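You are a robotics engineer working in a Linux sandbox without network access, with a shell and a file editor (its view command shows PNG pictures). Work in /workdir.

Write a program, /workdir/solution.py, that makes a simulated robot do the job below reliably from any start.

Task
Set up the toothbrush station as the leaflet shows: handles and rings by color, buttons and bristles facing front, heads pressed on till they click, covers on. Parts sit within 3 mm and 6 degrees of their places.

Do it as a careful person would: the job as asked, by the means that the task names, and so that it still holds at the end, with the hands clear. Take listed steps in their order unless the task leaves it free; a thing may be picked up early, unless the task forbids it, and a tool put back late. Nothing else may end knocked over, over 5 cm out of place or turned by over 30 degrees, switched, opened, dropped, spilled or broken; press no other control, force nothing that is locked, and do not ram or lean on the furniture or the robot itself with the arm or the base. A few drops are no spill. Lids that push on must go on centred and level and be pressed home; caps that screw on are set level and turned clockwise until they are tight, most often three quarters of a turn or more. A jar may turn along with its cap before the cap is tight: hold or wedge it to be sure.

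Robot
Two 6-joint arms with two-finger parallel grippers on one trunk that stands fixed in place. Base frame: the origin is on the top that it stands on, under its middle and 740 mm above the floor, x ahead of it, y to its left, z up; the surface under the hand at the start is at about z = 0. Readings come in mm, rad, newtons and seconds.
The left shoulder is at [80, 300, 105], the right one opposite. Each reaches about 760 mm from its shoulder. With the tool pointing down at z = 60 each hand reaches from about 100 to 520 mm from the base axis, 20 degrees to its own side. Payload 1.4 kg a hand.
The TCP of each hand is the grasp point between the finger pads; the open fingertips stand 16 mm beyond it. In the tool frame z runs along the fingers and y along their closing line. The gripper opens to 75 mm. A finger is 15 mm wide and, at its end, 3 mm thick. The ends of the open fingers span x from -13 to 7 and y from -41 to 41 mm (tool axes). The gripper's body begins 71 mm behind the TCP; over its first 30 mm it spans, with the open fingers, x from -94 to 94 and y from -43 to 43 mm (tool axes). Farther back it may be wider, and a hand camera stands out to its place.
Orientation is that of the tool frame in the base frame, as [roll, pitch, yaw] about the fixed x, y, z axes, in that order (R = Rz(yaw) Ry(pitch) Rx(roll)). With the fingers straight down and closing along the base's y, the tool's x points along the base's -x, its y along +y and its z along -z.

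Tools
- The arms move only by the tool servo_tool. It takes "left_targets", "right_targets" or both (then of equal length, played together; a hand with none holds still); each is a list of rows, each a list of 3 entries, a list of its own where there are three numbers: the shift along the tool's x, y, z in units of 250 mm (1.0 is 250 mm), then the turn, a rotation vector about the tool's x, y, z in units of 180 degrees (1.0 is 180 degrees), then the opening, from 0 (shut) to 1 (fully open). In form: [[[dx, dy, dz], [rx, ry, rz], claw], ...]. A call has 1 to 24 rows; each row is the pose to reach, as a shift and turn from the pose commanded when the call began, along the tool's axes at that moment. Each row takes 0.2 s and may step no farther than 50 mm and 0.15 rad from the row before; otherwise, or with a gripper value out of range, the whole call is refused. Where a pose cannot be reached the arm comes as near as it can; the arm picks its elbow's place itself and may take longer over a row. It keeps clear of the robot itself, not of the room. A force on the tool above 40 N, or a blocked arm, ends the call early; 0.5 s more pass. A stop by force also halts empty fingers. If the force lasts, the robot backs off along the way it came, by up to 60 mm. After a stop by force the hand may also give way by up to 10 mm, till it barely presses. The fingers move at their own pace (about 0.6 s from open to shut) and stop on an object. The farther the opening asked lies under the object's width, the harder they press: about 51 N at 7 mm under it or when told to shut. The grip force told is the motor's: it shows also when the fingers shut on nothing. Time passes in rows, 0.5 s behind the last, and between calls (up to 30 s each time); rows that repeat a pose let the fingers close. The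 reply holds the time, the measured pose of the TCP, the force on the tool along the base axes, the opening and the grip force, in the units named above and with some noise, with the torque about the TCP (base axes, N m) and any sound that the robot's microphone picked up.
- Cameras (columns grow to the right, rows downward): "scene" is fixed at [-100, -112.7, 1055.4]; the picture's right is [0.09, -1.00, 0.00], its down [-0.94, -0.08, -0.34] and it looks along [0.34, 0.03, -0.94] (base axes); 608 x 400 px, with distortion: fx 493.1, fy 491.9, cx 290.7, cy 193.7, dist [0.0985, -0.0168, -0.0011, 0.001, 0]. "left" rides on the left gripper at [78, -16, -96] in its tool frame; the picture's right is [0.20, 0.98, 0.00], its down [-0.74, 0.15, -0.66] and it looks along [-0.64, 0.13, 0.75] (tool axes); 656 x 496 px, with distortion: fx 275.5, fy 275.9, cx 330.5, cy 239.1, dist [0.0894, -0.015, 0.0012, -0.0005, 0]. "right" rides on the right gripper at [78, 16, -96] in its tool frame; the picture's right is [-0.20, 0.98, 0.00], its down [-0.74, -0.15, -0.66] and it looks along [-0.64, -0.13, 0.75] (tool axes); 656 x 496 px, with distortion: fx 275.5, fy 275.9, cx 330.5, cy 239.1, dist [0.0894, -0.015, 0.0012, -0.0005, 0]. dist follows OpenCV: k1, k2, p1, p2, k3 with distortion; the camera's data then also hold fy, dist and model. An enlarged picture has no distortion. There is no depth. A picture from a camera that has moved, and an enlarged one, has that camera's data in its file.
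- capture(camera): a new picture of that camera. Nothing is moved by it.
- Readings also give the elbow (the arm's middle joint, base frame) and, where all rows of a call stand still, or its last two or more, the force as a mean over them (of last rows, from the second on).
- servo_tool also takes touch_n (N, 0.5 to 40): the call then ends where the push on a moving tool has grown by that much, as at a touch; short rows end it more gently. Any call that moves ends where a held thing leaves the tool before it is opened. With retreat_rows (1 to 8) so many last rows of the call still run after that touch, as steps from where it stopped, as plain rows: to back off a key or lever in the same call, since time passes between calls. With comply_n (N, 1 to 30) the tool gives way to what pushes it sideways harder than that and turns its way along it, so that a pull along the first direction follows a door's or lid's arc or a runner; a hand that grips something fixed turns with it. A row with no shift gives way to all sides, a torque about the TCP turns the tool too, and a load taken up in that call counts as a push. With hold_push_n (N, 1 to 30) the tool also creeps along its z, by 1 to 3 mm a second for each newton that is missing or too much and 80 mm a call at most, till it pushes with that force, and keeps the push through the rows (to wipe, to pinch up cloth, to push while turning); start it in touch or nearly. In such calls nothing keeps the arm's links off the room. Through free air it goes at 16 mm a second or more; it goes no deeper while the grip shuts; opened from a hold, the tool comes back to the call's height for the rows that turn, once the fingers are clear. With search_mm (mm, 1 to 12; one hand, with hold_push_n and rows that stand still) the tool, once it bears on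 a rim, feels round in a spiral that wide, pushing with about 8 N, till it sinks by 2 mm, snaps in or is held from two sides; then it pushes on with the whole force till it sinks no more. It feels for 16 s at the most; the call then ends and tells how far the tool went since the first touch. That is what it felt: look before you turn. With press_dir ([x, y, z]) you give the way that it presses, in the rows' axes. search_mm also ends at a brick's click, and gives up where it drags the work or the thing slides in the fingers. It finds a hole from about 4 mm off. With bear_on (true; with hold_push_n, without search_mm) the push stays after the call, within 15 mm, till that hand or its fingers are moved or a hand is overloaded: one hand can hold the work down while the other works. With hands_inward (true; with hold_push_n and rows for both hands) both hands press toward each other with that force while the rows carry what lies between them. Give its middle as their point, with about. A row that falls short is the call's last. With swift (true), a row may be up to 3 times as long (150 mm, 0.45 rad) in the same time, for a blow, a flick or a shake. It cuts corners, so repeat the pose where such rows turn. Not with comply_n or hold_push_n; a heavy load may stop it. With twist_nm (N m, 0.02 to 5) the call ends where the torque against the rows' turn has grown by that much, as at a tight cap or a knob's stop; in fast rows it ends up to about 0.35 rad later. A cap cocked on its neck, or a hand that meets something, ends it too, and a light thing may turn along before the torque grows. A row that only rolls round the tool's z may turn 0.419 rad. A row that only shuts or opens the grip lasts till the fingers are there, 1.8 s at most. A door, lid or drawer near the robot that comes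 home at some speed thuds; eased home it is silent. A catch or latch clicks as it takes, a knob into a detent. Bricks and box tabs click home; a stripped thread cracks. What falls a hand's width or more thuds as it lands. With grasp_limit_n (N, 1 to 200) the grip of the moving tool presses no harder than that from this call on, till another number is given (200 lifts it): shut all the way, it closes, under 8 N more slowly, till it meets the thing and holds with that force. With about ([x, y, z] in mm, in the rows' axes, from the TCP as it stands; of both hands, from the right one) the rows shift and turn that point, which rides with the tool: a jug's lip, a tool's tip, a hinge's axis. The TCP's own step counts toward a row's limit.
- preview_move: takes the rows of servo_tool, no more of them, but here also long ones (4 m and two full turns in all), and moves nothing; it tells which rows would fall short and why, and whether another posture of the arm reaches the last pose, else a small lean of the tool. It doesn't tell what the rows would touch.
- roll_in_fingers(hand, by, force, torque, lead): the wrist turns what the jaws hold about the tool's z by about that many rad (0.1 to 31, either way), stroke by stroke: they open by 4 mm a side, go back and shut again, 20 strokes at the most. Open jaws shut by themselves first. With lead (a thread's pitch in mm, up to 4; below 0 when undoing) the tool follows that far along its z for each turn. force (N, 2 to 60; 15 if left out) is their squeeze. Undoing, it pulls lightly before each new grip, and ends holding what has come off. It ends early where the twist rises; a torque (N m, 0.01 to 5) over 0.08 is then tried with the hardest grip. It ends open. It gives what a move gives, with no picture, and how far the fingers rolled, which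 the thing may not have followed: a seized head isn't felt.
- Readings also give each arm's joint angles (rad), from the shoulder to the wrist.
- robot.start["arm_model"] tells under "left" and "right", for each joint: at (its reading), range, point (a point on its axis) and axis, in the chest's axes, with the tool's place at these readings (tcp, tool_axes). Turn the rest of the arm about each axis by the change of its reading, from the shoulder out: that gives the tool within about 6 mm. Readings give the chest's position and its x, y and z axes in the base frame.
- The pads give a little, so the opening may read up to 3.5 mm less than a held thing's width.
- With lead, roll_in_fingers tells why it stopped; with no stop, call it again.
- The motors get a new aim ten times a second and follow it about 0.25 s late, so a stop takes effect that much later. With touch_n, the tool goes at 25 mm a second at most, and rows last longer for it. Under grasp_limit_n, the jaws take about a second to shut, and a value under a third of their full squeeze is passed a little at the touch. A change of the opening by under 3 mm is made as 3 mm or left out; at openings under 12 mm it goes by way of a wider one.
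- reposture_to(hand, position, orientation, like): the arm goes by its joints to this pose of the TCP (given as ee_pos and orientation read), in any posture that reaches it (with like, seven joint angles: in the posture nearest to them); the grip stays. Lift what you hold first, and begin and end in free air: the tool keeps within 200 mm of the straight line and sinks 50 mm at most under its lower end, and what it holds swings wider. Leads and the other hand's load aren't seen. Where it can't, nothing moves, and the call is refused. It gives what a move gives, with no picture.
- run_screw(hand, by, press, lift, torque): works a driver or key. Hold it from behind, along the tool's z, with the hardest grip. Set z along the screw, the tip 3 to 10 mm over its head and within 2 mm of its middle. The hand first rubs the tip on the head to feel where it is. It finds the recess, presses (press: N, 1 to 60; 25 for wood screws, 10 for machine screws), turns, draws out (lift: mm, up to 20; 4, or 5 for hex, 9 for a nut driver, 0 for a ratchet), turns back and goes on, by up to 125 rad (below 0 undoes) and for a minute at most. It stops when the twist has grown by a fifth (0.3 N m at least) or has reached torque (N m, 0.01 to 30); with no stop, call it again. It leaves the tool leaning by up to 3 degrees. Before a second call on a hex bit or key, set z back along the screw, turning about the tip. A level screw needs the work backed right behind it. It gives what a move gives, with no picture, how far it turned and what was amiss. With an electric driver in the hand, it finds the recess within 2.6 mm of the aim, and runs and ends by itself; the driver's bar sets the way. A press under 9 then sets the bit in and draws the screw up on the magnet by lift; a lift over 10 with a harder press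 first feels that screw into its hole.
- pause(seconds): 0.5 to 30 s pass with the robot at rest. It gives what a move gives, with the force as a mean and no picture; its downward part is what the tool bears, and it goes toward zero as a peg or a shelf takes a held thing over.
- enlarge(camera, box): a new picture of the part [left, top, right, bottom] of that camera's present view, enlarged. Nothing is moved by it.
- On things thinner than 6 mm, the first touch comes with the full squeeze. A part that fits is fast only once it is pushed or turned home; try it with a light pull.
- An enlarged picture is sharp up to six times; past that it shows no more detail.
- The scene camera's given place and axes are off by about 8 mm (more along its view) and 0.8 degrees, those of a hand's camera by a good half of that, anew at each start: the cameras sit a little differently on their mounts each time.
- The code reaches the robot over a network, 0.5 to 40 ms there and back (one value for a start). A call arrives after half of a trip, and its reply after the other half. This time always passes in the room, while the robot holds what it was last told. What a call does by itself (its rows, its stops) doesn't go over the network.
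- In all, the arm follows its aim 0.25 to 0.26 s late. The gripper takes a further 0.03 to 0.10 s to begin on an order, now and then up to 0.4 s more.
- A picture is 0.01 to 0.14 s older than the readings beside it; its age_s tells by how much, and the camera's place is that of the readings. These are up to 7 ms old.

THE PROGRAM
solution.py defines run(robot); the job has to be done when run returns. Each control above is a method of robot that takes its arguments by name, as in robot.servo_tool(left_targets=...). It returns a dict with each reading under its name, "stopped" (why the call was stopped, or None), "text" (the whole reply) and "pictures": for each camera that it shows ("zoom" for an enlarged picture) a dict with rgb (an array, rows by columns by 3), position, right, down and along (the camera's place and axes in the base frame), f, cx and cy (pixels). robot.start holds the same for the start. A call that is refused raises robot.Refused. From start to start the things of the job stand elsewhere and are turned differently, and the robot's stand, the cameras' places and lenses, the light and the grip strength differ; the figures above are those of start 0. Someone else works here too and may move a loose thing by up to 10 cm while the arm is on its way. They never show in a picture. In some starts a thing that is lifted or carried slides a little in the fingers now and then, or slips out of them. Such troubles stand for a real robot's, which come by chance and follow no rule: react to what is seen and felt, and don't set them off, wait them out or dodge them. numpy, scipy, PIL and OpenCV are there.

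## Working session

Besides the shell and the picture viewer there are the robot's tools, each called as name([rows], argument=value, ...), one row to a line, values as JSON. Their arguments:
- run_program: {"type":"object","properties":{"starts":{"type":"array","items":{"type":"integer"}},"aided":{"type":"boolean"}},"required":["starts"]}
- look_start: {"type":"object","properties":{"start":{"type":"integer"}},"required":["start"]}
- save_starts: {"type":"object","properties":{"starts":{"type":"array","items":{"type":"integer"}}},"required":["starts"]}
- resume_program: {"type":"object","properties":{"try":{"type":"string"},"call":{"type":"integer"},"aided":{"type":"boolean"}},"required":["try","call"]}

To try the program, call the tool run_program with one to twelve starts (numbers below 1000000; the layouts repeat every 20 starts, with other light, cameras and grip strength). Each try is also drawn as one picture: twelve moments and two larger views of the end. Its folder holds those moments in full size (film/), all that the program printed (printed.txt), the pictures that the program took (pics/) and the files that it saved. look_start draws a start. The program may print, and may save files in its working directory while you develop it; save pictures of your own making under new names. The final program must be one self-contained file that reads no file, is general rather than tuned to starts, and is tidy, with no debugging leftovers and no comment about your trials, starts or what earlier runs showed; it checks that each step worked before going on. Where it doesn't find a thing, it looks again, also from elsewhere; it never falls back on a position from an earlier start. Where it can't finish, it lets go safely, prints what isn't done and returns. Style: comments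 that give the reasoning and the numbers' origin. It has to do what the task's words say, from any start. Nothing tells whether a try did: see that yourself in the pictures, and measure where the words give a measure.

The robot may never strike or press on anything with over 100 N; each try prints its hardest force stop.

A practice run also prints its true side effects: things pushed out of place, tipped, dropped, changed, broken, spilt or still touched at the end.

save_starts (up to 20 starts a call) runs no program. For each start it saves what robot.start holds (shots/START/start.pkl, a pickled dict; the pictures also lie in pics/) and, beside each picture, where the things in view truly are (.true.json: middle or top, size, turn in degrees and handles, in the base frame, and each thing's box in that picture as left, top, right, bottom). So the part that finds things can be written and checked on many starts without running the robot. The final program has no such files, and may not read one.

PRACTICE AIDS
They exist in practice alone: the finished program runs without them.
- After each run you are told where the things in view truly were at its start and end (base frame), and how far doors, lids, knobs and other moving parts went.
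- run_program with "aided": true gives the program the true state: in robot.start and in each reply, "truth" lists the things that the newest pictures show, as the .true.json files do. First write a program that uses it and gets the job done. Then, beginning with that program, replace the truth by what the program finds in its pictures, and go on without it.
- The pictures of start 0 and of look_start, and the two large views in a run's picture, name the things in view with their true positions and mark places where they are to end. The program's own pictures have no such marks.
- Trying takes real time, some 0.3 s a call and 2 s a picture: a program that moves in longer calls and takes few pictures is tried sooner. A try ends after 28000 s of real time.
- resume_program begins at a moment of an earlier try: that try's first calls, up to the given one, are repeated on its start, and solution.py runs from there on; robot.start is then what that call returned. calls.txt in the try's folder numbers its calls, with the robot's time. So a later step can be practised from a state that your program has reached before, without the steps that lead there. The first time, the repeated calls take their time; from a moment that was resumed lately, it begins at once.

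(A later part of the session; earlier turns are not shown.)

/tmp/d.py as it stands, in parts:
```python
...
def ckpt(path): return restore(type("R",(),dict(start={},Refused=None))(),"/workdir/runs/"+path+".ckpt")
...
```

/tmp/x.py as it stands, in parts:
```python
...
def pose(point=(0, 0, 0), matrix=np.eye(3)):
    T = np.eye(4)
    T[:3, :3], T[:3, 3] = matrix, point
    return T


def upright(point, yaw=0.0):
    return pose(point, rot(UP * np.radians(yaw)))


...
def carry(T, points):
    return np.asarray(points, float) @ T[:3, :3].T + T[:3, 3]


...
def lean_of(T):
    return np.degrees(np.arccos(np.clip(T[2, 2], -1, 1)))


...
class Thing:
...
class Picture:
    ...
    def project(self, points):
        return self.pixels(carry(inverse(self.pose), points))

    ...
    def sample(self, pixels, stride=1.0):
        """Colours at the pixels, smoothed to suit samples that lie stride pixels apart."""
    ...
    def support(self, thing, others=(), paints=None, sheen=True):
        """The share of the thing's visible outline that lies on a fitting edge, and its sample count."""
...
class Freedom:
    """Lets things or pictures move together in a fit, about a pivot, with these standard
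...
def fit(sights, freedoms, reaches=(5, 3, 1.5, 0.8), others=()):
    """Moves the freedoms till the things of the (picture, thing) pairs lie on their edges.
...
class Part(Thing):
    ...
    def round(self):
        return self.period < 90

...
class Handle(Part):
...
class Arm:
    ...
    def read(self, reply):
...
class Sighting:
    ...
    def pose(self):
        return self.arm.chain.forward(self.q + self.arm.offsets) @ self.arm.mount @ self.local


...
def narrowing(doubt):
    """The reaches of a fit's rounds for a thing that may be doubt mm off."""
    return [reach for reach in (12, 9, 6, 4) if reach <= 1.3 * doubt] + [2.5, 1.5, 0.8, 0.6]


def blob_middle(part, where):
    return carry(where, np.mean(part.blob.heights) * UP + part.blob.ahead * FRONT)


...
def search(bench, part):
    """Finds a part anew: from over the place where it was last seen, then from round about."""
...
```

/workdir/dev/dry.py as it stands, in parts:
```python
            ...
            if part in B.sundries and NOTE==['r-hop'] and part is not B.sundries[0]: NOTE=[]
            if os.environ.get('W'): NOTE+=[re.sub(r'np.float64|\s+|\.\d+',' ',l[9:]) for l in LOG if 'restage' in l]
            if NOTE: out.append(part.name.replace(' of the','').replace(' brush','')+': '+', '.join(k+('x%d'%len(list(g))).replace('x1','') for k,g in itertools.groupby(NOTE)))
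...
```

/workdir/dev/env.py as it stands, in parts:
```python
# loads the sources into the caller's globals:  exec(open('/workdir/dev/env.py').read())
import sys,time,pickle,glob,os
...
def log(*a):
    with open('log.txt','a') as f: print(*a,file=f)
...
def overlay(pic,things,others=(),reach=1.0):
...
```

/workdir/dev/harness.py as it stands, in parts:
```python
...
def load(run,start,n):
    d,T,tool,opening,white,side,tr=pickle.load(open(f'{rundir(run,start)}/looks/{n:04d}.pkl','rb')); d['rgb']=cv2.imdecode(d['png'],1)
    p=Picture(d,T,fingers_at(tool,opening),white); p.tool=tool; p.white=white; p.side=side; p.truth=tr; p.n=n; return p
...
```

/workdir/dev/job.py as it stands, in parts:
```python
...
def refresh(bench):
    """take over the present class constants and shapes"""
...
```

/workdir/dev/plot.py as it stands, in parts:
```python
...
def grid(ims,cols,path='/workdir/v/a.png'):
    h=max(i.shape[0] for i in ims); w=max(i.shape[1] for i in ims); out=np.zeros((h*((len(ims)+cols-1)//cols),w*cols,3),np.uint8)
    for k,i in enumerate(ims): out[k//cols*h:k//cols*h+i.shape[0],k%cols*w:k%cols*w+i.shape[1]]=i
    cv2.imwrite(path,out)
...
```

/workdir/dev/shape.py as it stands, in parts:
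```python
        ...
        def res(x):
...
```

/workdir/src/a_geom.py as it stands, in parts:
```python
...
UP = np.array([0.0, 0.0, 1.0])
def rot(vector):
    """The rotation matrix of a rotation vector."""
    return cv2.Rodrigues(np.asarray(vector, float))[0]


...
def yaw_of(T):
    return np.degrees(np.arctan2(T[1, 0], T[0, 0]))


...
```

```bash
cd /workdir && cat src/d_arm.py src/e_space.py
```

```text
# ----------------------------------------------------------------------------------------------
# Moving an arm and looking with its camera
# ----------------------------------------------------------------------------------------------
def camera_pose(shot):
    axes = np.array([shot["right"], shot["down"], shot["along"]]).T
    return pose(shot["position"], Rotation.from_matrix(axes).as_matrix())


class Arm:
    """One arm, driven by poses of where its tool truly is.

    Four things part a command from the true pose. Friction: a joint stops once its command leads
    it by less than a dead band, so each joint is commanded that much ahead. Play: a link that
    gravity doesn't load trails its motor. Encoder offsets: they are measured with the hand's
    camera and added to the readings. What is left, up to 12 mm, changes with the posture: a
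    correction for it is found from the things in view, and holds till the arm travels on.
    """
    # Dead bands (rad) backward and forward: command minus reading at the end of slow ramps.
    DEAD_BAND = np.array([[-11, -27, -19, -24, -20, -17], [11, 20, 17, 19, 21, 15]]) / 1000
    # A joint breaks loose in steps of 2 to 8 mrad, so it is left alone within half of one.
    LEAST_STEP = np.array([1.3, 1.8, 2.0, 3.0, 3.5, 5.0]) / 1000
    # The scatter (rad) of the places at which the joints stick again.
    SCATTER = np.array([2.5, 2, 2, 2.5, 2.5, 4]) / 1000
    # Half the play (rad), seen by the camera when a motor turns back.
    PLAY = np.array([3.3, 0, 0, 0, 1.5, 0]) / 1000
    # N m per rad: torque over lead, measured by pressing the fingers on the station.
    STIFFNESS = np.array([80.0, 80, 80, 10, 10, 10])
    correction = np.eye(4)
    posted = False  # whether its camera watches the other hand's work
    lead = np.zeros(6)  # the part of the joints' commands that exerts a force
    snapped = False  # whether a snap has been heard
    load = hold = None  # the part in the fingers, and its pose in the tool's frame

    def __init__(self, robot, side):
        self.robot, self.side = robot, side
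        self.chain = Chain(robot.start["arm_model"][side], np.array(robot.start["chest position"]))
        self.band = self.DEAD_BAND.copy()
        self.offsets = np.zeros(6)
        self.shunned = []  # poses at which a grasp has failed
        self.claw = 1.0
        self.white = np.ones(3)
        self.q = self.chain.home
        self.read(robot.start)
        self.command = self.reading
        self.lens = Picture(robot.start["pictures"][side], None)
        self.given_mount = inverse(self.chain.forward(self.motors)) @ camera_pose(robot.start["pictures"][side])
        self.mount = self.finger_mount = self.given_mount

    def read(self, reply):
        self.reply = reply
        self.reading = pose(reply[self.side + "_ee_pos"],
                            Rotation.from_euler("xyz", reply[self.side + "_orientation"]).as_matrix())
        # The joints read in steps of 1.5 mrad; the tool's position, good to 0.1 mm, refines them.
        q = np.array(reply[self.side + "_joint angles"])[Chain.MOVING]
        T, points, axes = self.chain.links(q)
        J = np.cross(axes, T[:3, 3] - points).T
        self.motors = q + J.T @ np.linalg.solve(J @ J.T + 200 ** 2 * np.eye(3), self.reading[:3, 3] - T[:3, 3])
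        self.q = np.clip(self.q, self.motors - self.PLAY, self.motors + self.PLAY)
        self.opening = reply[self.side + "_opening"]
        self.force = np.array(reply[self.side + "_wrist_force"])

    def links(self, q):
        """The tool's true pose at these motor angles, and a point and the axis of each joint."""
        tool, points, axes = self.chain.links(q + self.offsets)
        return self.correction @ tool, carry(self.correction, points), axes

    @property
    def tool(self):
        return self.links(self.q)[0]

    def joints_for(self, T, near=None):
        """The motor angles that truly put the tool at T, and their margin to the joints' ends."""
        q, margin = self.chain.solve(inverse(self.correction) @ T, None if near is None else near + self.offsets)
        q = q - self.offsets
        if margin > -1:
            margin = min((q - self.chain.limits[:, 0]).min(), (self.chain.limits[:, 1] - q).min())
        return q, margin

    def send(self, commands, **options):
        """Plays commanded poses as the rows of one call."""
        back = inverse(self.command)
        rows = [[list((back @ T)[:3, 3] / 250), list(rotvec((back @ T)[:3, :3]) / np.pi), self.claw]
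                for T in commands]
        reply = self.robot.servo_tool(**{self.side + "_targets": rows}, **options)
        self.read(reply)
        self.posted = False
        self.snapped |= "heard: snap" in reply["text"]
        # After a stop the robot takes the measured pose as its command.
        self.command = self.reading if reply["stopped"] else commands[-1]
        if "out of reach" in reply["text"]:
            # A row that falls short leaves the command at some pose on the way: set it anew.
            self.command = self.reading
            with contextlib.suppress(self.robot.Refused):
                self.read(self.robot.reposture_to(hand=self.side, position=reply[self.side + "_ee_pos"],
                                                  orientation=reply[self.side + "_orientation"],
                                                  like=reply[self.side + "_joint angles"]))
            return "out of reach"
        if self.load is not None:
            self.load.pose = self.tool @ self.hold
            if self.opening < self.load.least_width / 2:
                part, self.load = self.load, None
                raise Lost("the %s slipped out of the fingers" % part.name)
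        return reply["stopped"]

    def drive(self, aims, hold=1, **options):
        """Commands a list of joint angles as they are. Returns why it stopped, or None."""
        commands, self.lead = [], np.zeros(6)
        for aim in aims:
            goal = self.chain.forward(np.clip(aim, self.chain.limits[:, 0] + 0.004, self.chain.limits[:, 1] - 0.004))
            before = commands[-1] if commands else self.command
            distance, angle = gap(before, goal)
            parts = int(max(distance / 48, angle / 0.145)) + 1
            commands += [blend(before, goal, (i + 1) / parts) for i in range(parts)]
        commands += commands[-1:] * hold
        for i in range(0, len(commands), 24):
            stopped = self.send(commands[i:i + 24], **options)
            if stopped:
                return stopped
        return None

    @property
    def aim(self):
        return self.chain.solve(self.command, self.q)[0]

    def follow(self, path, force=None, point=FINGERTIP, **options):
        """Runs through a list of joint angles, each joint commanded ahead by its dead band.

        By the end, a point of the tool exerts the force (N, base axes). Without one the arm is in
        free air, and the dead bands, which change with posture and load, are learnt on the way."""
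        aim, last, way, run, aims = self.aim - self.lead, self.q, np.zeros(6), np.zeros(6), []
        lead = np.zeros(6) if force is None else self.lead_for(path[-1], force, point)
        for q, pushing in zip(path, np.linspace(self.lead, lead, len(path) + 1)[1:]):
            moving = (np.abs(q - last) > self.LEAST_STEP) | ((q - last) * way > 0)
            run = np.where(moving, np.where((q - last) * way > 0, run, 0) + q - last, run)
            way = np.sign(run)
            aim = np.where(moving, q + np.where(way > 0, self.band[1], self.band[0]), aim)
            last = np.where(moving, q, last)
            aims.append(aim + pushing)
        stopped = self.drive(aims, **options)
        if not stopped:
            self.lead = lead
            self.q = np.where(np.abs(run) > 0.015, self.motors - way * self.PLAY, self.q)
            if force is None:
                self.learn(way, last)
        return stopped

    def learn(self, way, wanted):
        """Corrects the dead bands of the joints that went one way (+1, -1) toward wanted angles."""
        for side, used in enumerate((way < 0, way > 0)):
            learnt = self.band[side] + 0.55 * np.clip(wanted - self.q, -0.012, 0.012)
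            learnt = np.clip(learnt, self.DEAD_BAND[side] - 0.025, self.DEAD_BAND[side] + 0.025)
            self.band[side] = np.where(used, learnt, self.band[side])

    def lead_for(self, q, force, point):
        """How far the joints' commands have to lead for a point of the tool to exert a force."""
        tool, points, axes = self.links(q)
        return np.cross(axes, carry(tool, point) - points) @ force / 1000 / self.STIFFNESS

    def move(self, *goals, step=35.0, opening=None, **options):
        """Straight lines through the goals, step mm a row. Returns why it stopped, or None."""
        if opening is not None:
            self.claw = float(np.clip(opening / 75, 0, 1))
        path, before, q = [], self.tool, self.q
        for goal in goals:
            distance, angle = gap(before, goal)
            rows = int(max(distance / step, angle / min(0.12, step / 150))) + 1
            for i in range(rows):
                q, margin = self.joints_for(blend(before, goal, (i + 1) / rows), q)
                if margin < -0.05:
                    raise Blocked("the %s arm can't reach %s" % (self.side, goal[:3, 3].round()))
                path.append(q)
            before = goal
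        return self.follow(path, **options)

    def run_through(self, waypoints, pace=0.11):
        """Straight lines in joint space, pace rad a row and slower at the end."""
        path = []
        for a, b in zip(waypoints, waypoints[1:]):
            path += list(np.linspace(a, b, int(np.abs(b - a).max() / pace) + 2)[1:])
        before = path[-2] if len(path) > 1 else waypoints[0]
        return self.follow(path[:-1] + [before + share * (path[-1] - before) for share in (0.6, 0.9, 1.0)])

    @property
    def weights(self):
        """In a fine move, 1 mm sideways counts as much as 2.5 mm of height or 2 degrees; a long load's turn, more."""
        return np.array([1, 1, 0.4, 29, 29, 29 if self.load is None else self.load.lever])

    def miss(self, goal, point):
        """The weighted shift of a point (tool frame) and turn that would take the tool to the goal."""
        tool = self.tool
        return np.r_[carry(goal, point) - carry(tool, point), rotvec(goal[:3, :3] @ tool[:3, :3].T)] * self.weights

    def nudge(self, goal, point=(0, 0, 0), learn=True):
        """A fine move of a few mm.

        Each joint that is stirred adds its scatter, so only the set of joints with the least expected
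        error moves. The commands end in the middle of the dead bands, where nothing creeps."""
        tool, points, axes = self.links(self.q)
        J = (np.hstack([np.cross(axes, carry(tool, point) - points), axes]) * self.weights).T
        miss = self.miss(goal, point)
        steps = [np.linalg.lstsq(J * used, miss, rcond=1e-6)[0] * used
                 for used in map(np.array, itertools.product((0, 1), repeat=6))]
        step = min(steps[1:], key=lambda x: ((miss - J @ x) ** 2).sum() + ((J * self.SCATTER * (x != 0)) ** 2).sum())
        start, rest = np.where(step == 0, self.motors, self.q), self.band.mean(0)
        lead = np.select([step < 0, step > 0], self.band, rest)
        shares = np.linspace(0, 1, int(np.linalg.norm(miss[:3] / self.weights[:3]) / 4) + 2)[1:]
        self.drive([start + share * step + lead for share in [*shares, 1, 1]] + [start + step + rest], hold=0)
        if learn:
            self.learn(np.sign(step), start + step)

    def settle(self, goal, point=(0, 0, 0), within=0.65, tries=3):
        """Moves till the readings put a point of the tool within so many mm of its goal."""
        if np.linalg.norm(carry(goal, point) - carry(self.tool, point)) > 8 or gap(goal, self.tool)[1] > 0.05:
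            self.move(goal, step=8)
        for _ in range(tries):
            if np.linalg.norm(self.miss(goal, point)) > within:
                self.nudge(goal, point)

    def press(self, goal, force, point):
        """Pushes straight down with a point of the tool, as if that stood at the goal.

        A command that simply lay below the point would bend the soft wrist and make the hand skid."""
        q = self.joints_for(goal, self.q)[0]
        lead = self.lead_for(q, -force * UP, point)
        rows = int(np.abs(lead - self.lead).max() / 0.04) + 2
        self.drive([q + self.band.mean(0) + pushing for pushing in np.linspace(self.lead, lead, rows + 1)[1:]])
        self.lead = lead

    def relax(self):
        """Stops pushing, without moving."""
        self.drive([self.motors + self.band.mean(0)])

    def grip(self, opening, **options):
        """Moves only the fingers."""
        self.claw = float(np.clip(opening / 75, 0, 1))
        if opening:
            self.load = None
        self.send([self.command], **options)

    def look(self, around=None):
        """A picture from the hand's camera, enlarged to just show the points if there are any."""
        tool = self.tool
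        if around is None:
            shot = self.robot.capture(camera=self.side)["pictures"][self.side]
        else:
            size = self.lens.size
            pixels = np.clip(self.lens.pixels(carry(inverse(tool @ self.mount), around)), 0, size)
            low, high = pixels.min(0), pixels.max(0)
            half = size / 2 * np.clip(((high - low) / size).max(), 1 / 6, 1)
            middle = np.clip((low + high) / 2, half, size - half)
            box = [int(v) for v in np.r_[middle - half, middle + half]]
            shot = self.robot.enlarge(camera=self.side, box=box)["pictures"]["zoom"]
        return Picture(shot, tool @ self.mount, fingers_at(tool, self.opening), self.white)

    def correct(self, picture):
        """Takes over where a fit has put the picture that it has just taken."""
        self.correction = picture.pose @ inverse(self.tool @ self.mount) @ self.correction
        if self.load is not None:
            self.load.pose = self.tool @ self.hold


# ----------------------------------------------------------------------------------------------
# Keeping clear
# ----------------------------------------------------------------------------------------------
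def skin(pieces, spacing=13.0):
    """Points spread over the surfaces of convex pieces."""
    points = []
    for piece in pieces:
        if piece.planes is not None:
            for a, b, c in piece.corners[ConvexHull(piece.corners).simplices]:
                n = int(max(np.linalg.norm(edge) for edge in (b - a, c - a, c - b)) / spacing) + 1
                points += [a + (i * (b - a) + j * (c - a)) / n for i in range(n + 1) for j in range(n + 1 - i)]
    # One point to a cell, the outermost.
    points = np.array(points)
    points = points[np.argsort(-np.linalg.norm(points - points.mean(0), axis=1))]
    return points[np.unique(np.floor(points / spacing), axis=0, return_index=True)[1]]


FINGER_SKIN = {side: np.vstack([skin(FINGERS[side][:1], 6), skin(FINGERS[side][1:])]) for side in (-1, 1)}
PALM_SKIN = {side: np.vstack([skin(PALM, 18), skin([CAMERAS[side]])]) for side in CAMERAS}


def off_axis(points, height):
    """How far points are from the z axis between 0 and a height."""
    return np.linalg.norm(points - np.clip(points, 0, [0, 0, height]), axis=-1)


def beam(a, b, radius):
    """A piece that wraps a link from a to b."""
    ball = radius * np.vstack([np.eye(3), -np.eye(3), 0.58 * (2 * slab((1, 1), (-0.5, 0.5))[::4])]) * 1.1
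    return Piece(np.vstack([a + ball, b + ball]))


Choice = collections.namedtuple("Choice", "mark poses note")


class Space:
    """Measures how far an arm, with what it holds, stays from a set of things."""
    ENOUGH = 25.0  # mm: more than this isn't told apart

    def __init__(self, arm, things, held, leeway):
        """held is a thing whose pose is given in the tool's frame, or None. Grips keep leeway mm clear."""
        self.arm, self.leeway = arm, leeway
        self.solids = [(inverse(thing.pose), piece) for thing in things for piece in thing.pieces
                       if piece.planes is not None]
        self.middles = np.array([carry(inverse(back), piece.middle) for back, piece in self.solids])
        self.radii = np.array([piece.radius for _, piece in self.solids])
        self.load = np.zeros((0, 3)) if held is None else carry(held.pose, skin(held.pieces, 9))

    def gaps_to(self, points, radius=0.0):
        """The least gap between balls round the points and each of the solids."""
        gaps = np.full(len(self.solids), self.ENOUGH)
        near = np.linalg.norm(points[:, None] - self.middles, axis=2) < self.radii + self.ENOUGH + radius
        for i in np.flatnonzero(near.any(0)):
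            back, piece = self.solids[i]
            depth = carry(back, points[near[:, i]]) @ piece.planes[:, :3].T + piece.planes[:, 3]
            gaps[i] = min(self.ENOUGH, depth.max(1).min() - radius)
        return gaps

    def gap_to(self, points):
        return self.gaps_to(points).min()

    def gaps(self, q, opening):
        """The gaps (mm) at these motor angles: to each solid, to the robot itself and to the table."""
        tool, joints, _ = self.arm.links(q)
        # A hand that is wide open to look mustn't straddle a brush: a third finger fills the gap.
        local = np.vstack([FINGER_SKIN[side] + [0, side * opening / 2, 0] for side in (-1, 1)]
                          + [FINGER_SKIN[1]] * int(opening > 72) + [PALM_SKIN[self.arm.side]])
        points = carry(tool, np.vstack([local, self.load]))
        links = np.vstack([np.linspace(joints[1], joints[2], 7)[2:-1], np.linspace(joints[2], joints[3], 6), joints[4:]])
        camera = carry(tool, CAMERAS[self.arm.side].middle)
        return np.r_[np.minimum(self.gaps_to(points), self.gaps_to(links, 42)), self.own_gap(q) + 4, camera[2] - 36,
                     points[:, 2].min() + 12]

    def clearance(self, q, opening):
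        return self.gaps(q, opening).min()

    def own_gap(self, q):
        """How far the hand stays from where the robot stops it to spare its own shoulder, upper arm and foot plate.

        The limits are fitted to what preview_move tells, and widened by up to the 8 mm that commands lead."""
        chain = self.arm.chain
        tool, joints, axes = chain.links(q)
        camera, palm = carry(tool, [CAMERAS[self.arm.side].middle, [-36, 0, -39]]) - chain.base
        upper = unit(joints[2] - joints[1])
        by_upper = np.array([upper, axes[1], np.cross(axes[1], upper)]) @ (camera + chain.base - joints[1])
        return min(off_axis(camera, 95) - 83, off_axis(palm, 110) - 140,
                   np.linalg.norm(by_upper - np.clip(by_upper, [0, -40, 0], [264, 40, 0])) - 48,
                   np.linalg.norm(camera - np.clip(camera, [-25, -100, 0], [45, 100, 35])) - 41)

    def sight_line(self, T, point):
        return np.linspace(point, carry(T, self.arm.mount[:3, 3]), 14)[1:]

    def shouldered(self, T, point):
        """From 0 to 1: how nearly the arm's shoulder, 56 mm in radius, hides a point from the camera at a pose."""
        return np.clip((80 - off_axis(self.sight_line(T, point) - self.arm.chain.base, 120).min()) / 24, 0, 1)

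    def blindness(self, T, point):
        """From 0 to 1.5: how much the things or the shoulder hide a point from the camera at a pose."""
        return np.clip(1 - self.gap_to(self.sight_line(T, point)) / 10, 1.5 * self.shouldered(T, point) ** 2, 1.5)

    def comfortable(self, T):
        """Motor angles for T, and a mark from 0 (at a limit) to 1; negative if it is out of reach."""
        q, margin = self.arm.joints_for(T)
        # Commands lead by 0.03 rad, and with the elbow 0.5 rad from straight only 16 mm of reach are left.
        return q, min(1.0, (margin - 0.05) / 0.15, (q[2] - 0.5) / 0.4)

    def best(self, options, opening, least):
        """Of (cost, poses) or (cost, poses, note) options, the one whose poses are the easiest to reach
        and the clearest, or None if none keeps least mm clear."""
        winner, top = None, -np.inf
        for cost, poses, *note in sorted(options, key=lambda option: option[0]):
            if 2 - cost <= top:
                break
            comfort, clear = 1.0, 18.0
            for T in poses:
                q, mark = self.comfortable(T)
                comfort = min(comfort, mark)
                clear = min(clear, self.clearance(q, opening)) if mark > 0 else 0
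                if clear < least or comfort + clear / 18 - cost <= top:
                    break
            else:
                top = comfort + clear / 18 - cost
                winner = Choice(top, poses, note[0] if note else None)
        return winner

    def ways_out(self, q):
        """Motor angles with the hand higher than at q, leaning or drawn in where it has to be."""
        T = self.arm.links(q)[0]
        azimuth, tilt = attitude_of(T)
        inward = unit((self.arm.chain.base - T[:3, 3]) * [1, 1, 0])
        ways = []
        for lift in (45, 100, 160, 220):
            for pull, lean in ((0, 0), (0, 12), (40, 0), (40, 12), (80, 12), (80, 25), (130, 25), (-40, 25), (-60, 40)):
                point = T[:3, 3] + lift * UP + pull * inward
                q, mark = self.comfortable(hand_pose(point, azimuth, min(tilt + lean, 50)))
                if mark > 0 and point[2] < 340 and self.own_gap(q) > 0:
                    ways.append(q)
                    break
        return ways

    def hubs(self):
        """Motor angles with the hand high over the table, all round the arm's front."""
        poses = [hand_pose(self.arm.chain.base + reach * heading(azimuth) + height * UP, azimuth, tilt)
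                 for azimuth in range(-60, 91, 25)
                 for reach, height, tilt in ((240, 210, 12), (300, 300, 45), (420, 260, 36))]
        return [q for q, mark in map(self.comfortable, poses) if mark > 0]

    def scattered(self, q, count):
        """Motor angles at random round q, to get out of a corner that no simple lift leaves."""
        trials = q + np.random.default_rng(0).normal(size=(8 * count, 6)) * [0.3, 0.2, 0.25, 0.25, 0.3, 0.3]
        low, high = self.arm.chain.limits.T
        return trials[((trials > low + 0.05) & (trials < high - 0.05)).all(1) & (trials[:, 2] > 0.5)]

    def route(self, goal, opening):
        """Waypoints from where the arm stands to the motor angles goal, on straight lines in joint space, or None.

        It is the shortest way that keeps 15 mm clear, or else 9 or 4. From a thing that is nearer than
        that at one of its ends, it draws away by 25 mm for each rad."""
        ends, known = [self.arm.q, goal], {}

        def clear(q, wanted):
            for each in ends + [q]:
                if each.tobytes() not in known:
                    known[each.tobytes()] = self.gaps(each, opening)
            least = np.minimum(*(known[end.tobytes()] - 2 + 25 * np.abs(q - end).max() for end in ends))
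            return (known[q.tobytes()] >= np.minimum(wanted, least)).all()

        def open_way(a, b, wanted):
            line = np.linspace(a, b, int(np.abs(b - a).max() / 0.035) + 2)
            return all(clear(q, wanted) for q in [*line[4::8], *line[2::4], *line])

        stops = self.ways_out(self.arm.q) + self.ways_out(goal) + self.hubs()
        for wanted, extra in ((15, 0), (9, 0), (9, 20), (4, 30)):
            nodes = ends + [q for q in stops if clear(q, wanted)]
            for end in ends:
                nodes += itertools.islice((q for q in self.scattered(end, extra) if clear(q, wanted)), extra)
            nodes = np.array(nodes)
            lengths = np.abs(nodes[:, None] - nodes) @ [1, 1, 1, 1, 0.3, 0.3] + 0.05
            for _ in range(600):
                before, way = dijkstra(lengths, indices=1, return_predecessors=True)[1], [0]
                if before[0] < 0:
                    break
                while way[-1] != 1:
                    way.append(before[way[-1]])
                legs = [sorted(leg) for leg in zip(way, way[1:])]
                # The legs at the ends are the likeliest to be blocked.
                blocked = next((leg for leg in sorted(legs) if not open_way(*nodes[leg], wanted)), None)
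                if blocked is None:
                    return list(nodes[way])
                lengths[blocked, blocked[::-1]] = np.inf
        return None
```

```bash
cd /workdir && for e in 029_start6:427 033_start2:549 033_start32:471 037_start58:487 037_start59:525 037_start93:583 039_start100:520 039_start103:522 039_start111:535; do d=${e%:*}; n=${e#*:}; echo "== $d"; sed -n "$((n-4)),$((n+3))p" runs/$d/log.txt | sed -E 's/np.float64//g; s/ +/ /g' | cut -c1-150; done
```

```text
== 029_start6
 examine drip insert [ 234.3 -400.67 4.53] -91.6 0.5 moved [-0.2 0.07 -0.29] [ 0.02 0.13 -0.07] 0.94 False 704
 gripped 20.4 [-0.32 -0.2 -0.29] ((-1.548719901422983), (14.29945737847128)) 35.6
 examine drip insert [ 233.1 -399.94 43.98] -91.9 0.5 moved [ 0.65 -0.1 -0.41] [-0.04 0.04 -0.09] 0.95 False 708
 TROUBLE the right arm finds no clear way 708
 TROUBLE the drip insert slipped out of the fingers 709
 round 3 of 3 [ 0.7 -0.75 1.21] [ 0.23 -0.05 -0.04] [0. 0. 0.] 0.4 711
 scan drip insert [ 244.77 -398.17] 0.96 (array([ 245.72, -399.64, 4. ]), -94) 712
 restage right drip insert 4.3 ((90.0), (14.0)) [413. -31.85 0. ] -120.00000000000001
== 033_start2
 gripped 47.1 [-0.23 0. 1.44] ((-53.54371305920559), (34.152450260885395)) 65.8
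 examine tumbler [ 333.69 -615.12 11.26] -143.6 1.0 moved [ 2.38 -5.29 -34.24] [-1.28 -0.79 -0.13] 1.09 True 1015
 STOP call 1016 right stopped in row 1 (right hand): the held thing left the tool; the commanded pose is now the measured one [ 330.32 -607.62 103.76]
 examine tumbler [ 333.44 -614.73 10.26] -143.6 0.9 moved [ 0.22 -0.09 -1.46] [-0.05 -0.26 -0.02] 1.12 False 1017
 TROUBLE the tumbler slipped out of the fingers 1018
 round 0 of 0 [0. 0. 0.] [0. 0. 0.] [] 0 1022
 scan tumbler [ 328.02 -602.41] 1.15 (array([ 337.33, -614.35, 8.48]), -140) 1023
 round 1 of 1 [-1.33 0.11 2.24] [ 0.48 -0.02 0.01] [] 0.1 1024
== 033_start32
 examine drip insert [ 234.63 -436.73 3.16] -91.2 0.5 moved [-0.13 0.04 0.26] [-0.12 -0.13 -0.08] 0.96 False 844
 examine drip insert [ 235.09 -436.11 3.1 ] -91.3 0.4 moved [ 0.46 0.61 -0.06] [ 0.12 0.21 -0.1 ] 0.96 False 847
 gripped 18.6 [-0.27 0.21 -0.02] ((-1.219796686701222), (30.416227932037508)) 37.9
 examine drip insert [ 234.32 -436.12 43.44] -91.3 0.7 moved [-0.43 -0.13 0.45] [-0.11 0.27 0.12] 0.95 False 853
 TROUBLE the drip insert slipped out of the fingers 855
 round 0 of 0 [0. 0. 0.] [0. 0. 0.] [] 0 860
 scan drip insert [495.19 12.32] 0.97 (array([499.88, 8.46, -2.27]), -89) 861
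 round 1 of 1 [-0.36 0.26 0.79] [-0.14 0.1 0.02] [] 0.0 862
== 037_start58
 round 4 of 4 [-2.02 -1.97 0.69] [ 0.37 -0.45 0.03] [] 1.1 847
 examine drip insert [ 235.7 -433.85 4.19] -91.3 0.4 moved [-0.16 0.02 0.25] [-0.02 0.05 -0.04] 0.96 False 848
 examine drip insert [ 236.52 -433.74 4.4 ] -91.4 0.5 moved [0.83 0.11 0.21] [-0.04 0. -0.09] 0.95 False 851
 gripped 20.5 [ 0.37 -0.38 -0.39] ((-0.8344231170683787), (21.839903433966313)) 39.6
 TROUBLE the drip insert slipped out of the fingers 855
 round 3 of 3 [-2.3 -2.1 1.35] [ 0.41 -0.1 -0.2 ] [] 0.7 859
 scan drip insert [ 237.36 -432.69] 0.98 (array([ 235.11, -432.05, 5.36]), -91) 860
 round 4 of 4 [-0.36 0.23 0.35] [ 0.14 -0.12 0.04] [] 0.4 861
== 037_start59
 examine drip insert [ 221.07 -441.01 2.51] -84.9 0.5 moved [-0. 0.43 -0.09] [-0.46 -0.24 -0.57] 0.91 False 914
 examine drip insert [ 220.71 -440.4 2.72] -85.1 0.9 moved [-0.37 0.61 0.2 ] [-0.38 0.37 -0.2 ] 0.91 False 918
 gripped 18.4 [ 0.4 1.12 -0.69] ((5.205098390883468), (33.81620968513894)) 37.9
 examine drip insert [ 218.93 -438.73 42.03] -84.9 0.8 moved [-0.44 0.14 0.75] [0.11 0.29 0.25] 0.93 False 924
 TROUBLE the drip insert slipped out of the fingers 926
 round 0 of 0 [0. 0. 0.] [0. 0. 0.] [] 0 930
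 scan drip insert [497.48 42.58] 0.97 (array([500.69, 40.01, 0.35]), -91) 931
 round 1 of 1 [-0.28 0.26 0.6 ] [-0.28 0.03 0.02] [] 0.0 932
== 037_start93
 round 1 of 1 [-1.28 -5.42 2.74] [-0.46 -0.47 -0.1 ] [] 0.5 1007
 examine drip insert [457.59 41.9 0.11] -59.3 0.4 moved [-0.14 0. 0.16] [ 0.08 -0.03 0.05] 0.95 False 1008
 examine drip insert [455.66 39.5 -0.44] -59.7 0.6 moved [-1.93 -2.4 -0.55] [ 0.16 0.23 -0.35] 0.96 False 1012
 gripped 20.5 [-0.12 -0.71 -0.83] ((30.489509889023555), (34.09315446286613)) 39.6
 TROUBLE the drip insert slipped out of the fingers 1016
 round 0 of 0 [0. 0. 0.] [0. 0. 0.] [] 0 1020
 round 0 of 0 [0. 0. 0.] [0. 0. 0.] [] 0 1022
 round 0 of 0 [0. 0. 0.] [0. 0. 0.] [] 0 1024
== 039_start100
 examine tumbler [304.83 147.49 4.36] -122.3 0.6 moved [-0.41 -0.79 -0.51] [ 0.26 0.63 -0.38] 1.08 False 908
 gripped 47.3 [0.25 0.01 2.15] ((-32.46858246918), (37.90243568568169)) 65.8
 STOP call 911 left stopped in row 6 (left hand): the held thing left the tool; the commanded pose is now the measured one [301.58 149.46 104.69] [0.1
 examine tumbler [307.99 145.32 21.85] -122.3 1.6 moved [ 2.17 -1.9 -26.09] [-1.25 -1.44 -0.03] 0.68 True 912
 TROUBLE the tumbler slipped out of the fingers 913
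 round 5 of 5 [ 0.83 -0.69 4.12] [-0.12 -0.21 -0.34] [] 0 916
 scan tumbler [293.46 152.75] 1.16 (array([310.53, 145.54, 7.27]), -103) 917
 round 6 of 6 [-0.21 0.95 1.02] [-0.05 -0.09 -0.04] [array([-0.01, 0.12, -0. ])] 0.1 918
== 039_start103
 examine tumbler [ 328.36 -527.96 5.37] -131.7 0.4 moved [ 0.1 -0.07 0.28] [-0.25 -0.17 -1.84] 1.12 False 938
 examine tumbler [ 327.8 -528.11 4.96] -131.9 0.5 moved [-0.56 -0.15 -0.41] [ 0.49 0.5 -0.17] 0.99 False 941
 gripped 46.5 [ 0.51 -0.25 2.26] ((-42.183225635254416), (33.99058955415806)) 65.8
 examine tumbler [ 325.36 -525.52 10.88] -131.8 0.9 moved [ -1.94 1.69 -30.48] [-0.24 -0.45 0. ] 1.11 True 945
 TROUBLE the tumbler slid through the fingers 949
 round 1 of 1 [-0.44 0.11 0.43] [-0.01 0.02 0. ] [] 0.0 953
 scan tumbler [ 326.44 -523.81] 1.14 (array([ 326.75, -525.26, 5.69]), -131) 954
 round 2 of 2 [-0.71 -0.02 0.94] [ 0.18 -0.14 -0. ] [] 0.3 955
== 039_start111
 examine tumbler [ 238.08 -545.76 7.8 ] -152.9 0.8 moved [-0.82 0.59 -0.17] [ 0.26 0.55 -1.15] 1.05 False 927
 gripped 47.0 [0.01 0.36 1.18] ((-63.14732645600384), (33.80650387692949)) 65.8
 STOP call 930 right stopped in row 6 (right hand): the held thing left the tool; the commanded pose is now the measured one [ 238.62 -545.01 110.37] 
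 examine tumbler [ 241.72 -547.95 22.86] -152.9 1.5 moved [ 1.51 -0.03 -29.54] [-0.31 -1.26 0.02] 0.55 True 931
 TROUBLE the tumbler slipped out of the fingers 932
 round 0 of 0 [0. 0. 0.] [0. 0. 0.] [] 0 936
 scan tumbler [ 276.61 -547.82] 0.17 (array([ 284.99, -551.83, 5.32]), -143) 937
 scan tumbler [ 239.68 -534.39] 0.39 (array([ 245.59, -540.13, 5.99]), -145) 938
```

```bash
cd /workdir && cat > /tmp/h1.py <<'EOF'
exec(open('/workdir/dev/env.py').read())
from plot import *
ims=[]
for s,n,c,w in ((108,28,'green',(408.5,118.4,3,-88)),(108,29,'orange',(407.5,236.1,2.9,-87)),(109,27,'pink',(411.35,276.8,4.65,-90)),(109,30,'orange',(414.3,218.1,3.1,-89)),(110,29,'orange',(407.07,221.58,2.15,-91)),(107,29,'orange',(403,220,3,-89))):
    p=load(39,s,n); h=Handle(c,None); seen=Thing(h.pieces,upright(w[:3],w[3]))
    fit([(p,seen)],[Freedom(seen,(8,8,3),(1.5,1.5,15),blob_middle(h,seen.pose))],narrowing(10))
    print(s,c,p.white,seen.pose[:3,3],lean_of(seen.pose),p.support(seen,sheen=False),[ (pc.paint,round(p.support(Thing([pc],seen.pose),[seen],sheen=False)[0],2)) for pc in h.pieces])
    im=overlay(p,[seen])[::-1,::-1][:,140:520].copy(); cv2.putText(im,f'{s} {c}',(5,20),0,.6,(0,255,255),2); ims.append(im)
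grid(ims,3)
EOF
python3 /tmp/h1.py
```

```text
108 green [1.02 1.   0.98] [407.94 116.88   1.69] 0.6658177845441 (0.5076923076923077, 130) [('green', 0.34), ('button', 1.0), ('white', 0.75), ('white', 0.0)]
108 orange [1.02 1.   0.98] [408.43 236.91   1.95] 1.8182756881186692 (0.5469199173220937, 187) [('orange', 0.47), ('button', 1.0), ('white', 0.33), ('white', 0.65)]
109 pink [1. 1. 1.] [411.86 277.09   4.77] 1.1189096799047549 (0.5467638172603656, 190) [('pink', 0.71), ('button', 0.17), ('white', 0.48), ('white', 0.43)]
109 orange [1. 1. 1.] [416.85 217.68   0.75] 1.1052699861434188 (0.6471179995587135, 187) [('orange', 0.76), ('button', 1.0), ('white', 0.3), ('white', 0.45)]
110 orange [1.   1.   0.98] [407.2  221.56   1.8 ] 0.5703289825711452 (0.566949371731869, 194) [('orange', 0.47), ('button', 1.0), ('white', 0.45), ('white', 0.62)]
107 orange [1. 1. 1.] [399.91 229.9    0.48] 0.4568160762654749 (0.790332606089758, 190) [('orange', 0.77), ('button', 1.0), ('white', 0.61), ('white', 0.85)]
```

View /workdir/v/a.png

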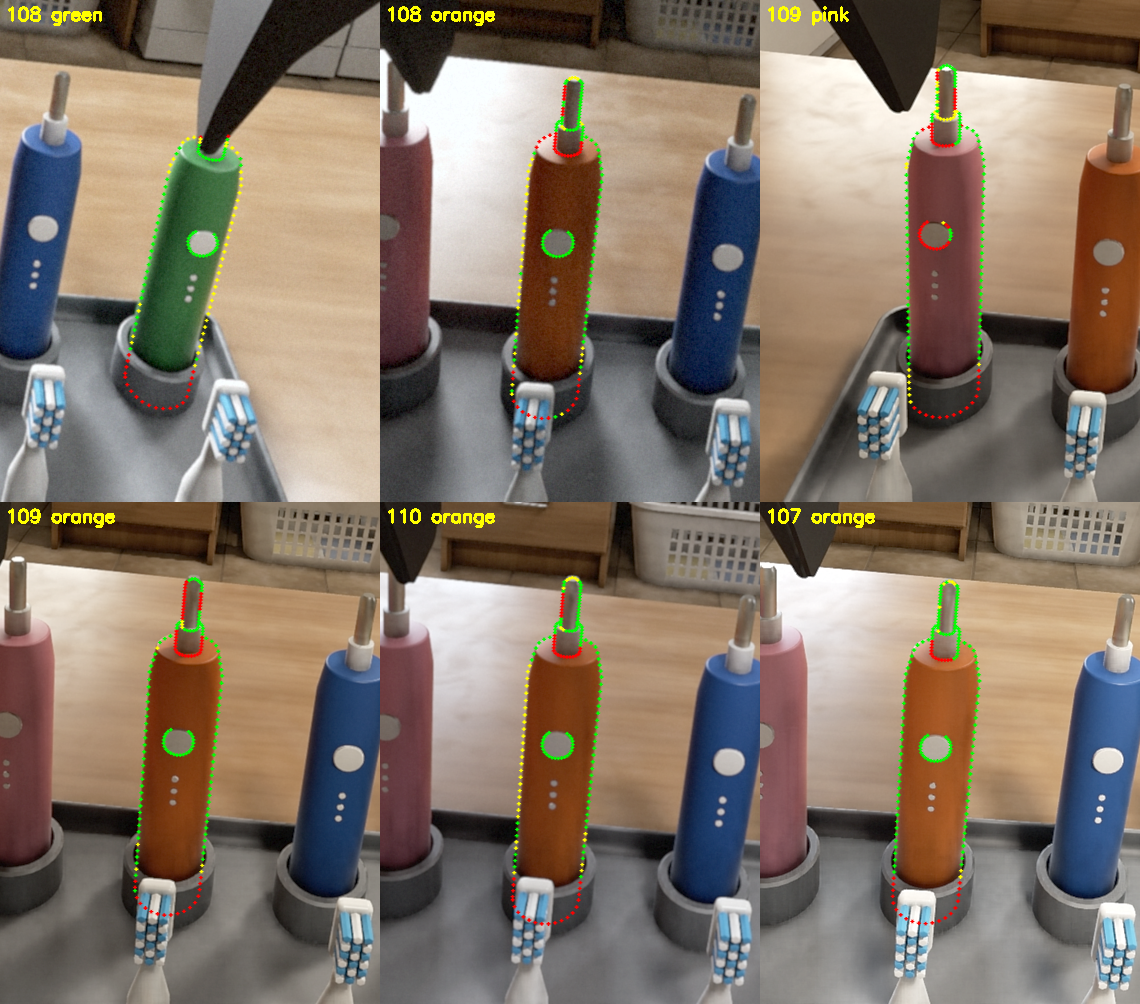

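```bash
cd /workdir && cat > /tmp/h2.py <<'EOF'
exec(open('/workdir/dev/env.py').read())
import re
from plot import *
rows=[];ims=[]
for d in sorted(glob.glob('runs/03[379]_start*')):
    run,s=int(d[5:8]),d.split('start')[1]
    for l in open(d+'/log.txt'):
        m=re.match(r'\s+scan (\w+) handle \[.*?\] ([\d.]+) \(array\(\[(.*?)\]\), (-?\d+)\) (\d+)',l)
        if m and float(m[2])>0.5 and m[1]=='pink':
            try: p=load(run,s,int(m[5]))
            except Exception as e: continue
            h=Handle(m[1],None); xyz=[float(v) for v in m[3].split(',')]
            yaw=int(m[4]) if abs(int(m[4])+90)<10 else -90
            T=upright(xyz,yaw); c=carry(T,np.array([[x,-13.8,83+z] for x in (-1.5,0,1.5) for z in (-1.5,0,1.5)])); b=carry(T,np.array([[x,-12.9,72+z] for x in (-3,3) for z in (-1.5,0,1.5)]))
            hsv=lambda P: cv2.cvtColor(p.sample(p.project(P)).mean(0).reshape(1,1,3),cv2.COLOR_RGB2HSV)[0,0]
            rows.append((hsv(c)[1],run,s,m[5],m[2],m[4],hsv(c),hsv(b),p.white))
for r in sorted(rows,key=lambda r:-r[0])[:14]: print(*r[1:])
print(len(rows),np.percentile([r[0] for r in rows],[10,50,90]))
EOF
python3 /tmp/h2.py; grep -h "examine pink handle" runs/037_start76/log.txt runs/037_start88/log.txt | sed -E 's/ +/ /g' | cut -c1-150
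```

```text
39 109 27 0.57 15 [28.63  0.37  0.33] [2.84 0.61 0.28] [1. 1. 1.]
39 108 27 0.75 -89 [12.45  0.36  0.21] [0.09 0.51 0.21] [1.02 1.   0.98]
39 103 27 0.68 -90 [27.77  0.33  0.48] [2.33 0.56 0.41] [1. 1. 1.]
37 70 71 0.78 -92 [24.17  0.31  0.42] [0.33 0.57 0.33] [1.04 1.   0.97]
37 70 27 0.72 -92 [25.69  0.31  0.4 ] [1.32 0.58 0.32] [1.04 1.   0.97]
39 103 67 0.75 -89 [27.51  0.3   0.45] [2.38 0.57 0.37] [1. 1. 1.]
39 105 27 0.75 -87 [25.    0.28  0.47] [359.44   0.53   0.42] [1.02 1.   0.98]
39 105 86 0.83 -87 [23.35  0.27  0.44] [358.98   0.52   0.4 ] [1.02 1.   0.98]
33 21 23 0.7 -92 [24.04  0.25  0.25] [358.44   0.56   0.23] [1.08 1.   0.95]
37 76 69 0.75 -162 [356.67   0.25   0.29] [349.09   0.49   0.28] [1.03 1.   0.98]
39 110 27 0.78 -92 [23.42  0.25  0.37] [356.88   0.55   0.3 ] [1.   1.   0.98]
33 30 23 0.76 -89 [29.17  0.25  0.35] [0.52 0.55 0.3 ] [1.02 1.   0.96]
33 23 25 0.79 -90 [36.02  0.25  0.42] [1.79 0.5  0.35] [1. 1. 1.]
33 32 80 0.57 -91 [26.7   0.24  0.31] [359.29   0.54   0.27] [1.04 1.   0.95]
66 [0.09 0.19 0.27]
 examine pink handle [405.33 279.93 3. ] -91.4 0.1 moved [0.51 0.07 0.03] [ 0.24 -0.14 70.73] 0.98 False 133
 examine pink handle [405.21 280.4 2.96] -90.8 0.4 moved [-0.16 0.3 -0. ] [0.07 0.11 0.45] 0.98 False 137
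 examine pink handle [405.64 279.37 2.35] -90.7 0.4 moved [ 0.43 -1.04 -0.61] [-0.02 0.04 0.07] 0.95 False 140
 examine pink handle [403.79 279.06 40.57] -90.9 1.1 moved [ 0.59 0.23 -0.81] [-0.23 0.35 -0.07] 0.9 False 144
 examine pink handle [250.83 -57.15 53.67] 178.3 0.4 moved [ 0.23 -0.01 0.23] [-0.24 -0.06 0.2 ] 0.91 False 150
 examine pink handle [398.27 294.39 5.03] -88.9 1.1 moved [0.55 1.46 3.04] [ -1.17 0.69 -105.23] 0.94 True 150
 examine pink handle [400.14 295.77 7.68] -88.4 1.5 moved [3.17 0.98 3.02] [0.28 0.42 0.82] 0.94 False 154
 examine pink handle [399.9 294.47 7.38] -87.9 1.6 moved [-0.23 -1.31 -0.3 ] [ 0.14 -0.03 0.45] 0.94 False 158
 examine pink handle [398.65 293.88 49.33] -87.9 1.5 moved [ 0.66 0.35 -0.09] [-0.26 -0.21 -0.15] 0.96 False 162
 examine pink handle [245.73 -40.1 50.33] 180.0 0.9 moved [ 0.44 -0.13 -0.14] [ 0.01 -0.34 -0.54] 0.76 True 168
```

```bash
cd /workdir && cat > /tmp/s1.py <<'EOF'
import glob,re
for d in sorted(glob.glob('runs/03[1-9]_start*')):
    try: L=open(d+'/log.txt').read().splitlines()
    except: continue
    state=None; out=[]
    for l in L:
        if l.startswith('PART') or 'TROUBLE' in l or 'restage' in l or l.startswith('  plan'): 
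            if 'slipped' in l: out.append(f'OUT({l.split()[2]},{state})')
            state=None
        elif l.startswith('  gripped'): state='lift'
        elif state and (l.startswith('  round') or l.startswith('  post')): state='carry'
        elif state and l.startswith('  examine'):
            m=re.search(r'examine (.*?) \[(.*?)\].*moved \[(.*?)\]',l); mv=[float(v) for v in m[3].split()]
            if abs(mv[2])>3.5: out.append(f'{m[1]}:{state}:{mv[2]:.0f}')
            if state=='lift': state='lifted'
    if out: print(d[5:],*out,sep=' | ')
EOF
python3 /tmp/s1.py
```

```text
032_start11 | blue handle:lift:-16
032_start5 | blue handle:lift:-19
032_start9 | orange handle:lift:-30 | tumbler:carry:-12
033_start11 | blue handle:carry:-26
033_start2 | tumbler:lift:-34 | OUT(tumbler,lifted)
033_start23 | blue handle:lift:-19 | pink handle:lift:-31 | pink handle:lifted:-9
033_start32 | OUT(drip,lifted)
037_start58 | OUT(drip,lift)
037_start59 | OUT(drip,lifted)
037_start93 | OUT(drip,lift)
039_start100 | tumbler:lift:-26 | OUT(tumbler,lifted)
039_start103 | tumbler:lift:-30
039_start104 | green handle:lift:-16
039_start105 | OUT(drip,carry)
039_start111 | tumbler:lift:-30 | OUT(tumbler,lifted)
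```

```bash
cd /workdir && cat > /tmp/l1.py <<'EOF'
exec(open('/workdir/dev/env.py').read())
from plot import *
import re
B=ckpt('039_start105/p16f'); refresh(B); part=B.sundries[0]; known=[t for t in B.things if t is not part]
G=[(float(m[1]),float(m[2]),int(m[3]),int(m[4])) for m in re.finditer(r'scan drip insert \[\s*(\S+)\s+(\S+?)\s*\].*, (-?\d+)\) (\d+)',open('runs/039_start105/log.txt').read()) if int(m[4])>937][:14]
ims=[]
for x,y,yaw,n in G:
    p=load(39,105,n); res=[]; t0=time.time()
    for turn in (0,180):
        for roll,pitch in ((0,0),(16,0),(-16,0),(0,7),(0,-7)):
            T=upright([x,y,9],yaw+turn)@pose([0,0,0],rot(np.radians([roll,pitch,0])))
            seen=Thing(part.pieces,T)
            for k in range(2): fit([(p,seen)],[Freedom(seen,15,12,blob_middle(part,seen.pose))],narrowing(12),known)
            res.append((round(p.support(seen,known,sheen=False)[0],2),seen.pose))
    s,T=max(res,key=first); print(n,[r[0] for r in res],carry(T,8*UP),round(yaw_of(T)),round(lean_of(T),1),round(time.time()-t0,1))
    ims.append(cv2.resize(overlay(p,[Thing(part.pieces,T)],known),(390,295),interpolation=cv2.INTER_AREA)[::-1,::-1].copy())
grid(ims,4)
EOF
python3 /tmp/l1.py; sed -n 1,110p src/a_geom.py
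```

```text
942 [0.79, 0.28, 0.8, 0.17, 0.82, 0.79, 0.8, 0.26, 0.82, 0.61] [468.8  126.02  12.12] -128 17.3 1.0
945 [0.43, 0.43, 0.29, 0.43, 0.41, 0.99, 0.99, 0.99, 0.99, 0.99] [448.56 121.38  15.01] -125 17.8 1.7
948 [0.42, 0.41, 0.24, 0.41, 0.26, 0.98, 0.98, 0.98, 0.98, 0.97] [445.53 127.84  12.14] -126 18.3 1.6
951 [1.0, 1.0, 1.0, 1.0, 1.0, 0.34, 0.46, 0.36, 0.36, 0.47] [447.28 125.58  12.79] -126 17.6 1.7
956 [0.43, 0.42, 0.28, 0.41, 0.28, 0.97, 0.97, 0.97, 0.97, 0.97] [446.6  120.62  14.87] -125 17.8 1.8
959 [0.97, 0.97, 0.97, 0.97, 0.97, 0.43, 0.45, 0.45, 0.43, 0.42] [445.39 126.81  11.82] -126 18.2 1.7
962 [0.18, 0.28, 0.81, 0.16, 0.29, 0.65, 0.81, 0.31, 0.2, 0.45] [445.09 126.91  12.29] -126 18.1 1.4
965 [0.38, 0.44, 0.29, 0.38, 0.44, 0.99, 0.99, 0.99, 0.99, 0.99] [448.53 122.79  14.86] -125 17.9 1.7
968 [0.41, 0.41, 0.27, 0.41, 0.23, 0.98, 0.98, 0.98, 0.98, 0.98] [445.63 127.35  11.74] -126 18.3 1.7
971 [0.34, 0.31, 0.44, 0.33, 0.45, 1.0, 1.0, 1.0, 1.0, 1.0] [447.23 125.5   12.67] -126 17.6 1.7
976 [0.41, 0.41, 0.27, 0.41, 0.26, 0.97, 0.97, 0.97, 0.97, 0.97] [446.76 120.6   15.1 ] -125 17.8 1.9
979 [0.97, 0.97, 0.97, 0.97, 0.97, 0.41, 0.41, 0.46, 0.41, 0.41] [445.73 126.16  11.85] -126 18.1 1.8
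982 [0.79, 0.87, 0.31, 0.2, 0.35, 0.88, 0.22, 0.87, 0.89, 0.26] [448.34 125.17  11.  ] -122 20.1 1.2
985 [0.42, 0.41, 0.27, 0.42, 0.42, 0.99, 0.99, 0.99, 0.99, 0.99] [448.15 122.2   15.12] -125 17.9 1.7
import collections
import contextlib
import copy
import itertools

import cv2
import numpy as np
from scipy.optimize import least_squares
from scipy.sparse.csgraph import dijkstra
from scipy.spatial import ConvexHull
from scipy.spatial.transform import Rotation

# ----------------------------------------------------------------------------------------------
# Geometry. Poses are 4 x 4 matrices, lengths are mm, and angles with a name of their own
# (azimuth, tilt, yaw) are degrees.
# ----------------------------------------------------------------------------------------------
UP = np.array([0.0, 0.0, 1.0])


def rot(vector):
    """The rotation matrix of a rotation vector."""
    return cv2.Rodrigues(np.asarray(vector, float))[0]


def rotvec(matrix):
    return Rotation.from_matrix(matrix).as_rotvec()


def pose(point=(0, 0, 0), matrix=np.eye(3)):
    T = np.eye(4)
    T[:3, :3], T[:3, 3] = matrix, point
    return T


def upright(point, yaw=0.0):
    return pose(point, rot(UP * np.radians(yaw)))


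def inverse(T):
    return np.linalg.inv(T)


def carry(T, points):
    return np.asarray(points, float) @ T[:3, :3].T + T[:3, 3]


def shifted(T, by):
    return pose(T[:3, 3] + by, T[:3, :3])


def blend(A, B, share):
    turn = rotvec(A[:3, :3].T @ B[:3, :3])
    return pose(A[:3, 3] + share * (B[:3, 3] - A[:3, 3]), A[:3, :3] @ rot(share * turn))


def gap(A, B):
    """Distance (mm) and angle (rad) between two poses."""
    return np.linalg.norm(B[:3, 3] - A[:3, 3]), np.linalg.norm(rotvec(A[:3, :3].T @ B[:3, :3]))


def apart(a, b):
    """The level distance between two points."""
    return np.linalg.norm((a - b)[:2])


def yaw_of(T):
    return np.degrees(np.arctan2(T[1, 0], T[0, 0]))


def lean_of(T):
    return np.degrees(np.arccos(np.clip(T[2, 2], -1, 1)))


def wrap(angle, period=360.0):
    return (angle + period / 2) % period - period / 2


def unit(v):
    return v / (np.linalg.norm(v, axis=-1, keepdims=True) + 1e-12)


def heading(azimuth):
    return np.array([np.cos(np.radians(azimuth)), np.sin(np.radians(azimuth)), 0.0])


def first(entry):
    return entry[0]


def hand_pose(point, azimuth, tilt):
    """Fingers tilted from straight down toward azimuth, closing line level, camera behind."""
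    return pose(point, rot(UP * np.radians(azimuth)) @ rot([0, -np.radians(tilt), 0]) @ np.diag([-1.0, 1, -1]))


def attitude_of(T):
    """The azimuth and tilt of a hand_pose."""
    azimuth = np.degrees(np.arctan2(-T[0, 1], T[1, 1]))
    return azimuth, np.degrees(np.arctan2(T[:3, 2] @ heading(azimuth), -T[2, 2]))


class Chain:
    """An arm's six moving joints, from robot.start["arm_model"]."""
    MOVING = [0, 1, 3, 4, 5, 6]

    def __init__(self, model, chest):
        self.home = np.array(model["at"])[self.MOVING]
        self.limits = np.array(model["range"])[self.MOVING]
        self.points = np.array(model["point"])[self.MOVING] + chest
        self.axes = unit(np.array(model["axis"], float)[self.MOVING])
        self.tool = pose(np.array(model["tcp"]) + chest,
```

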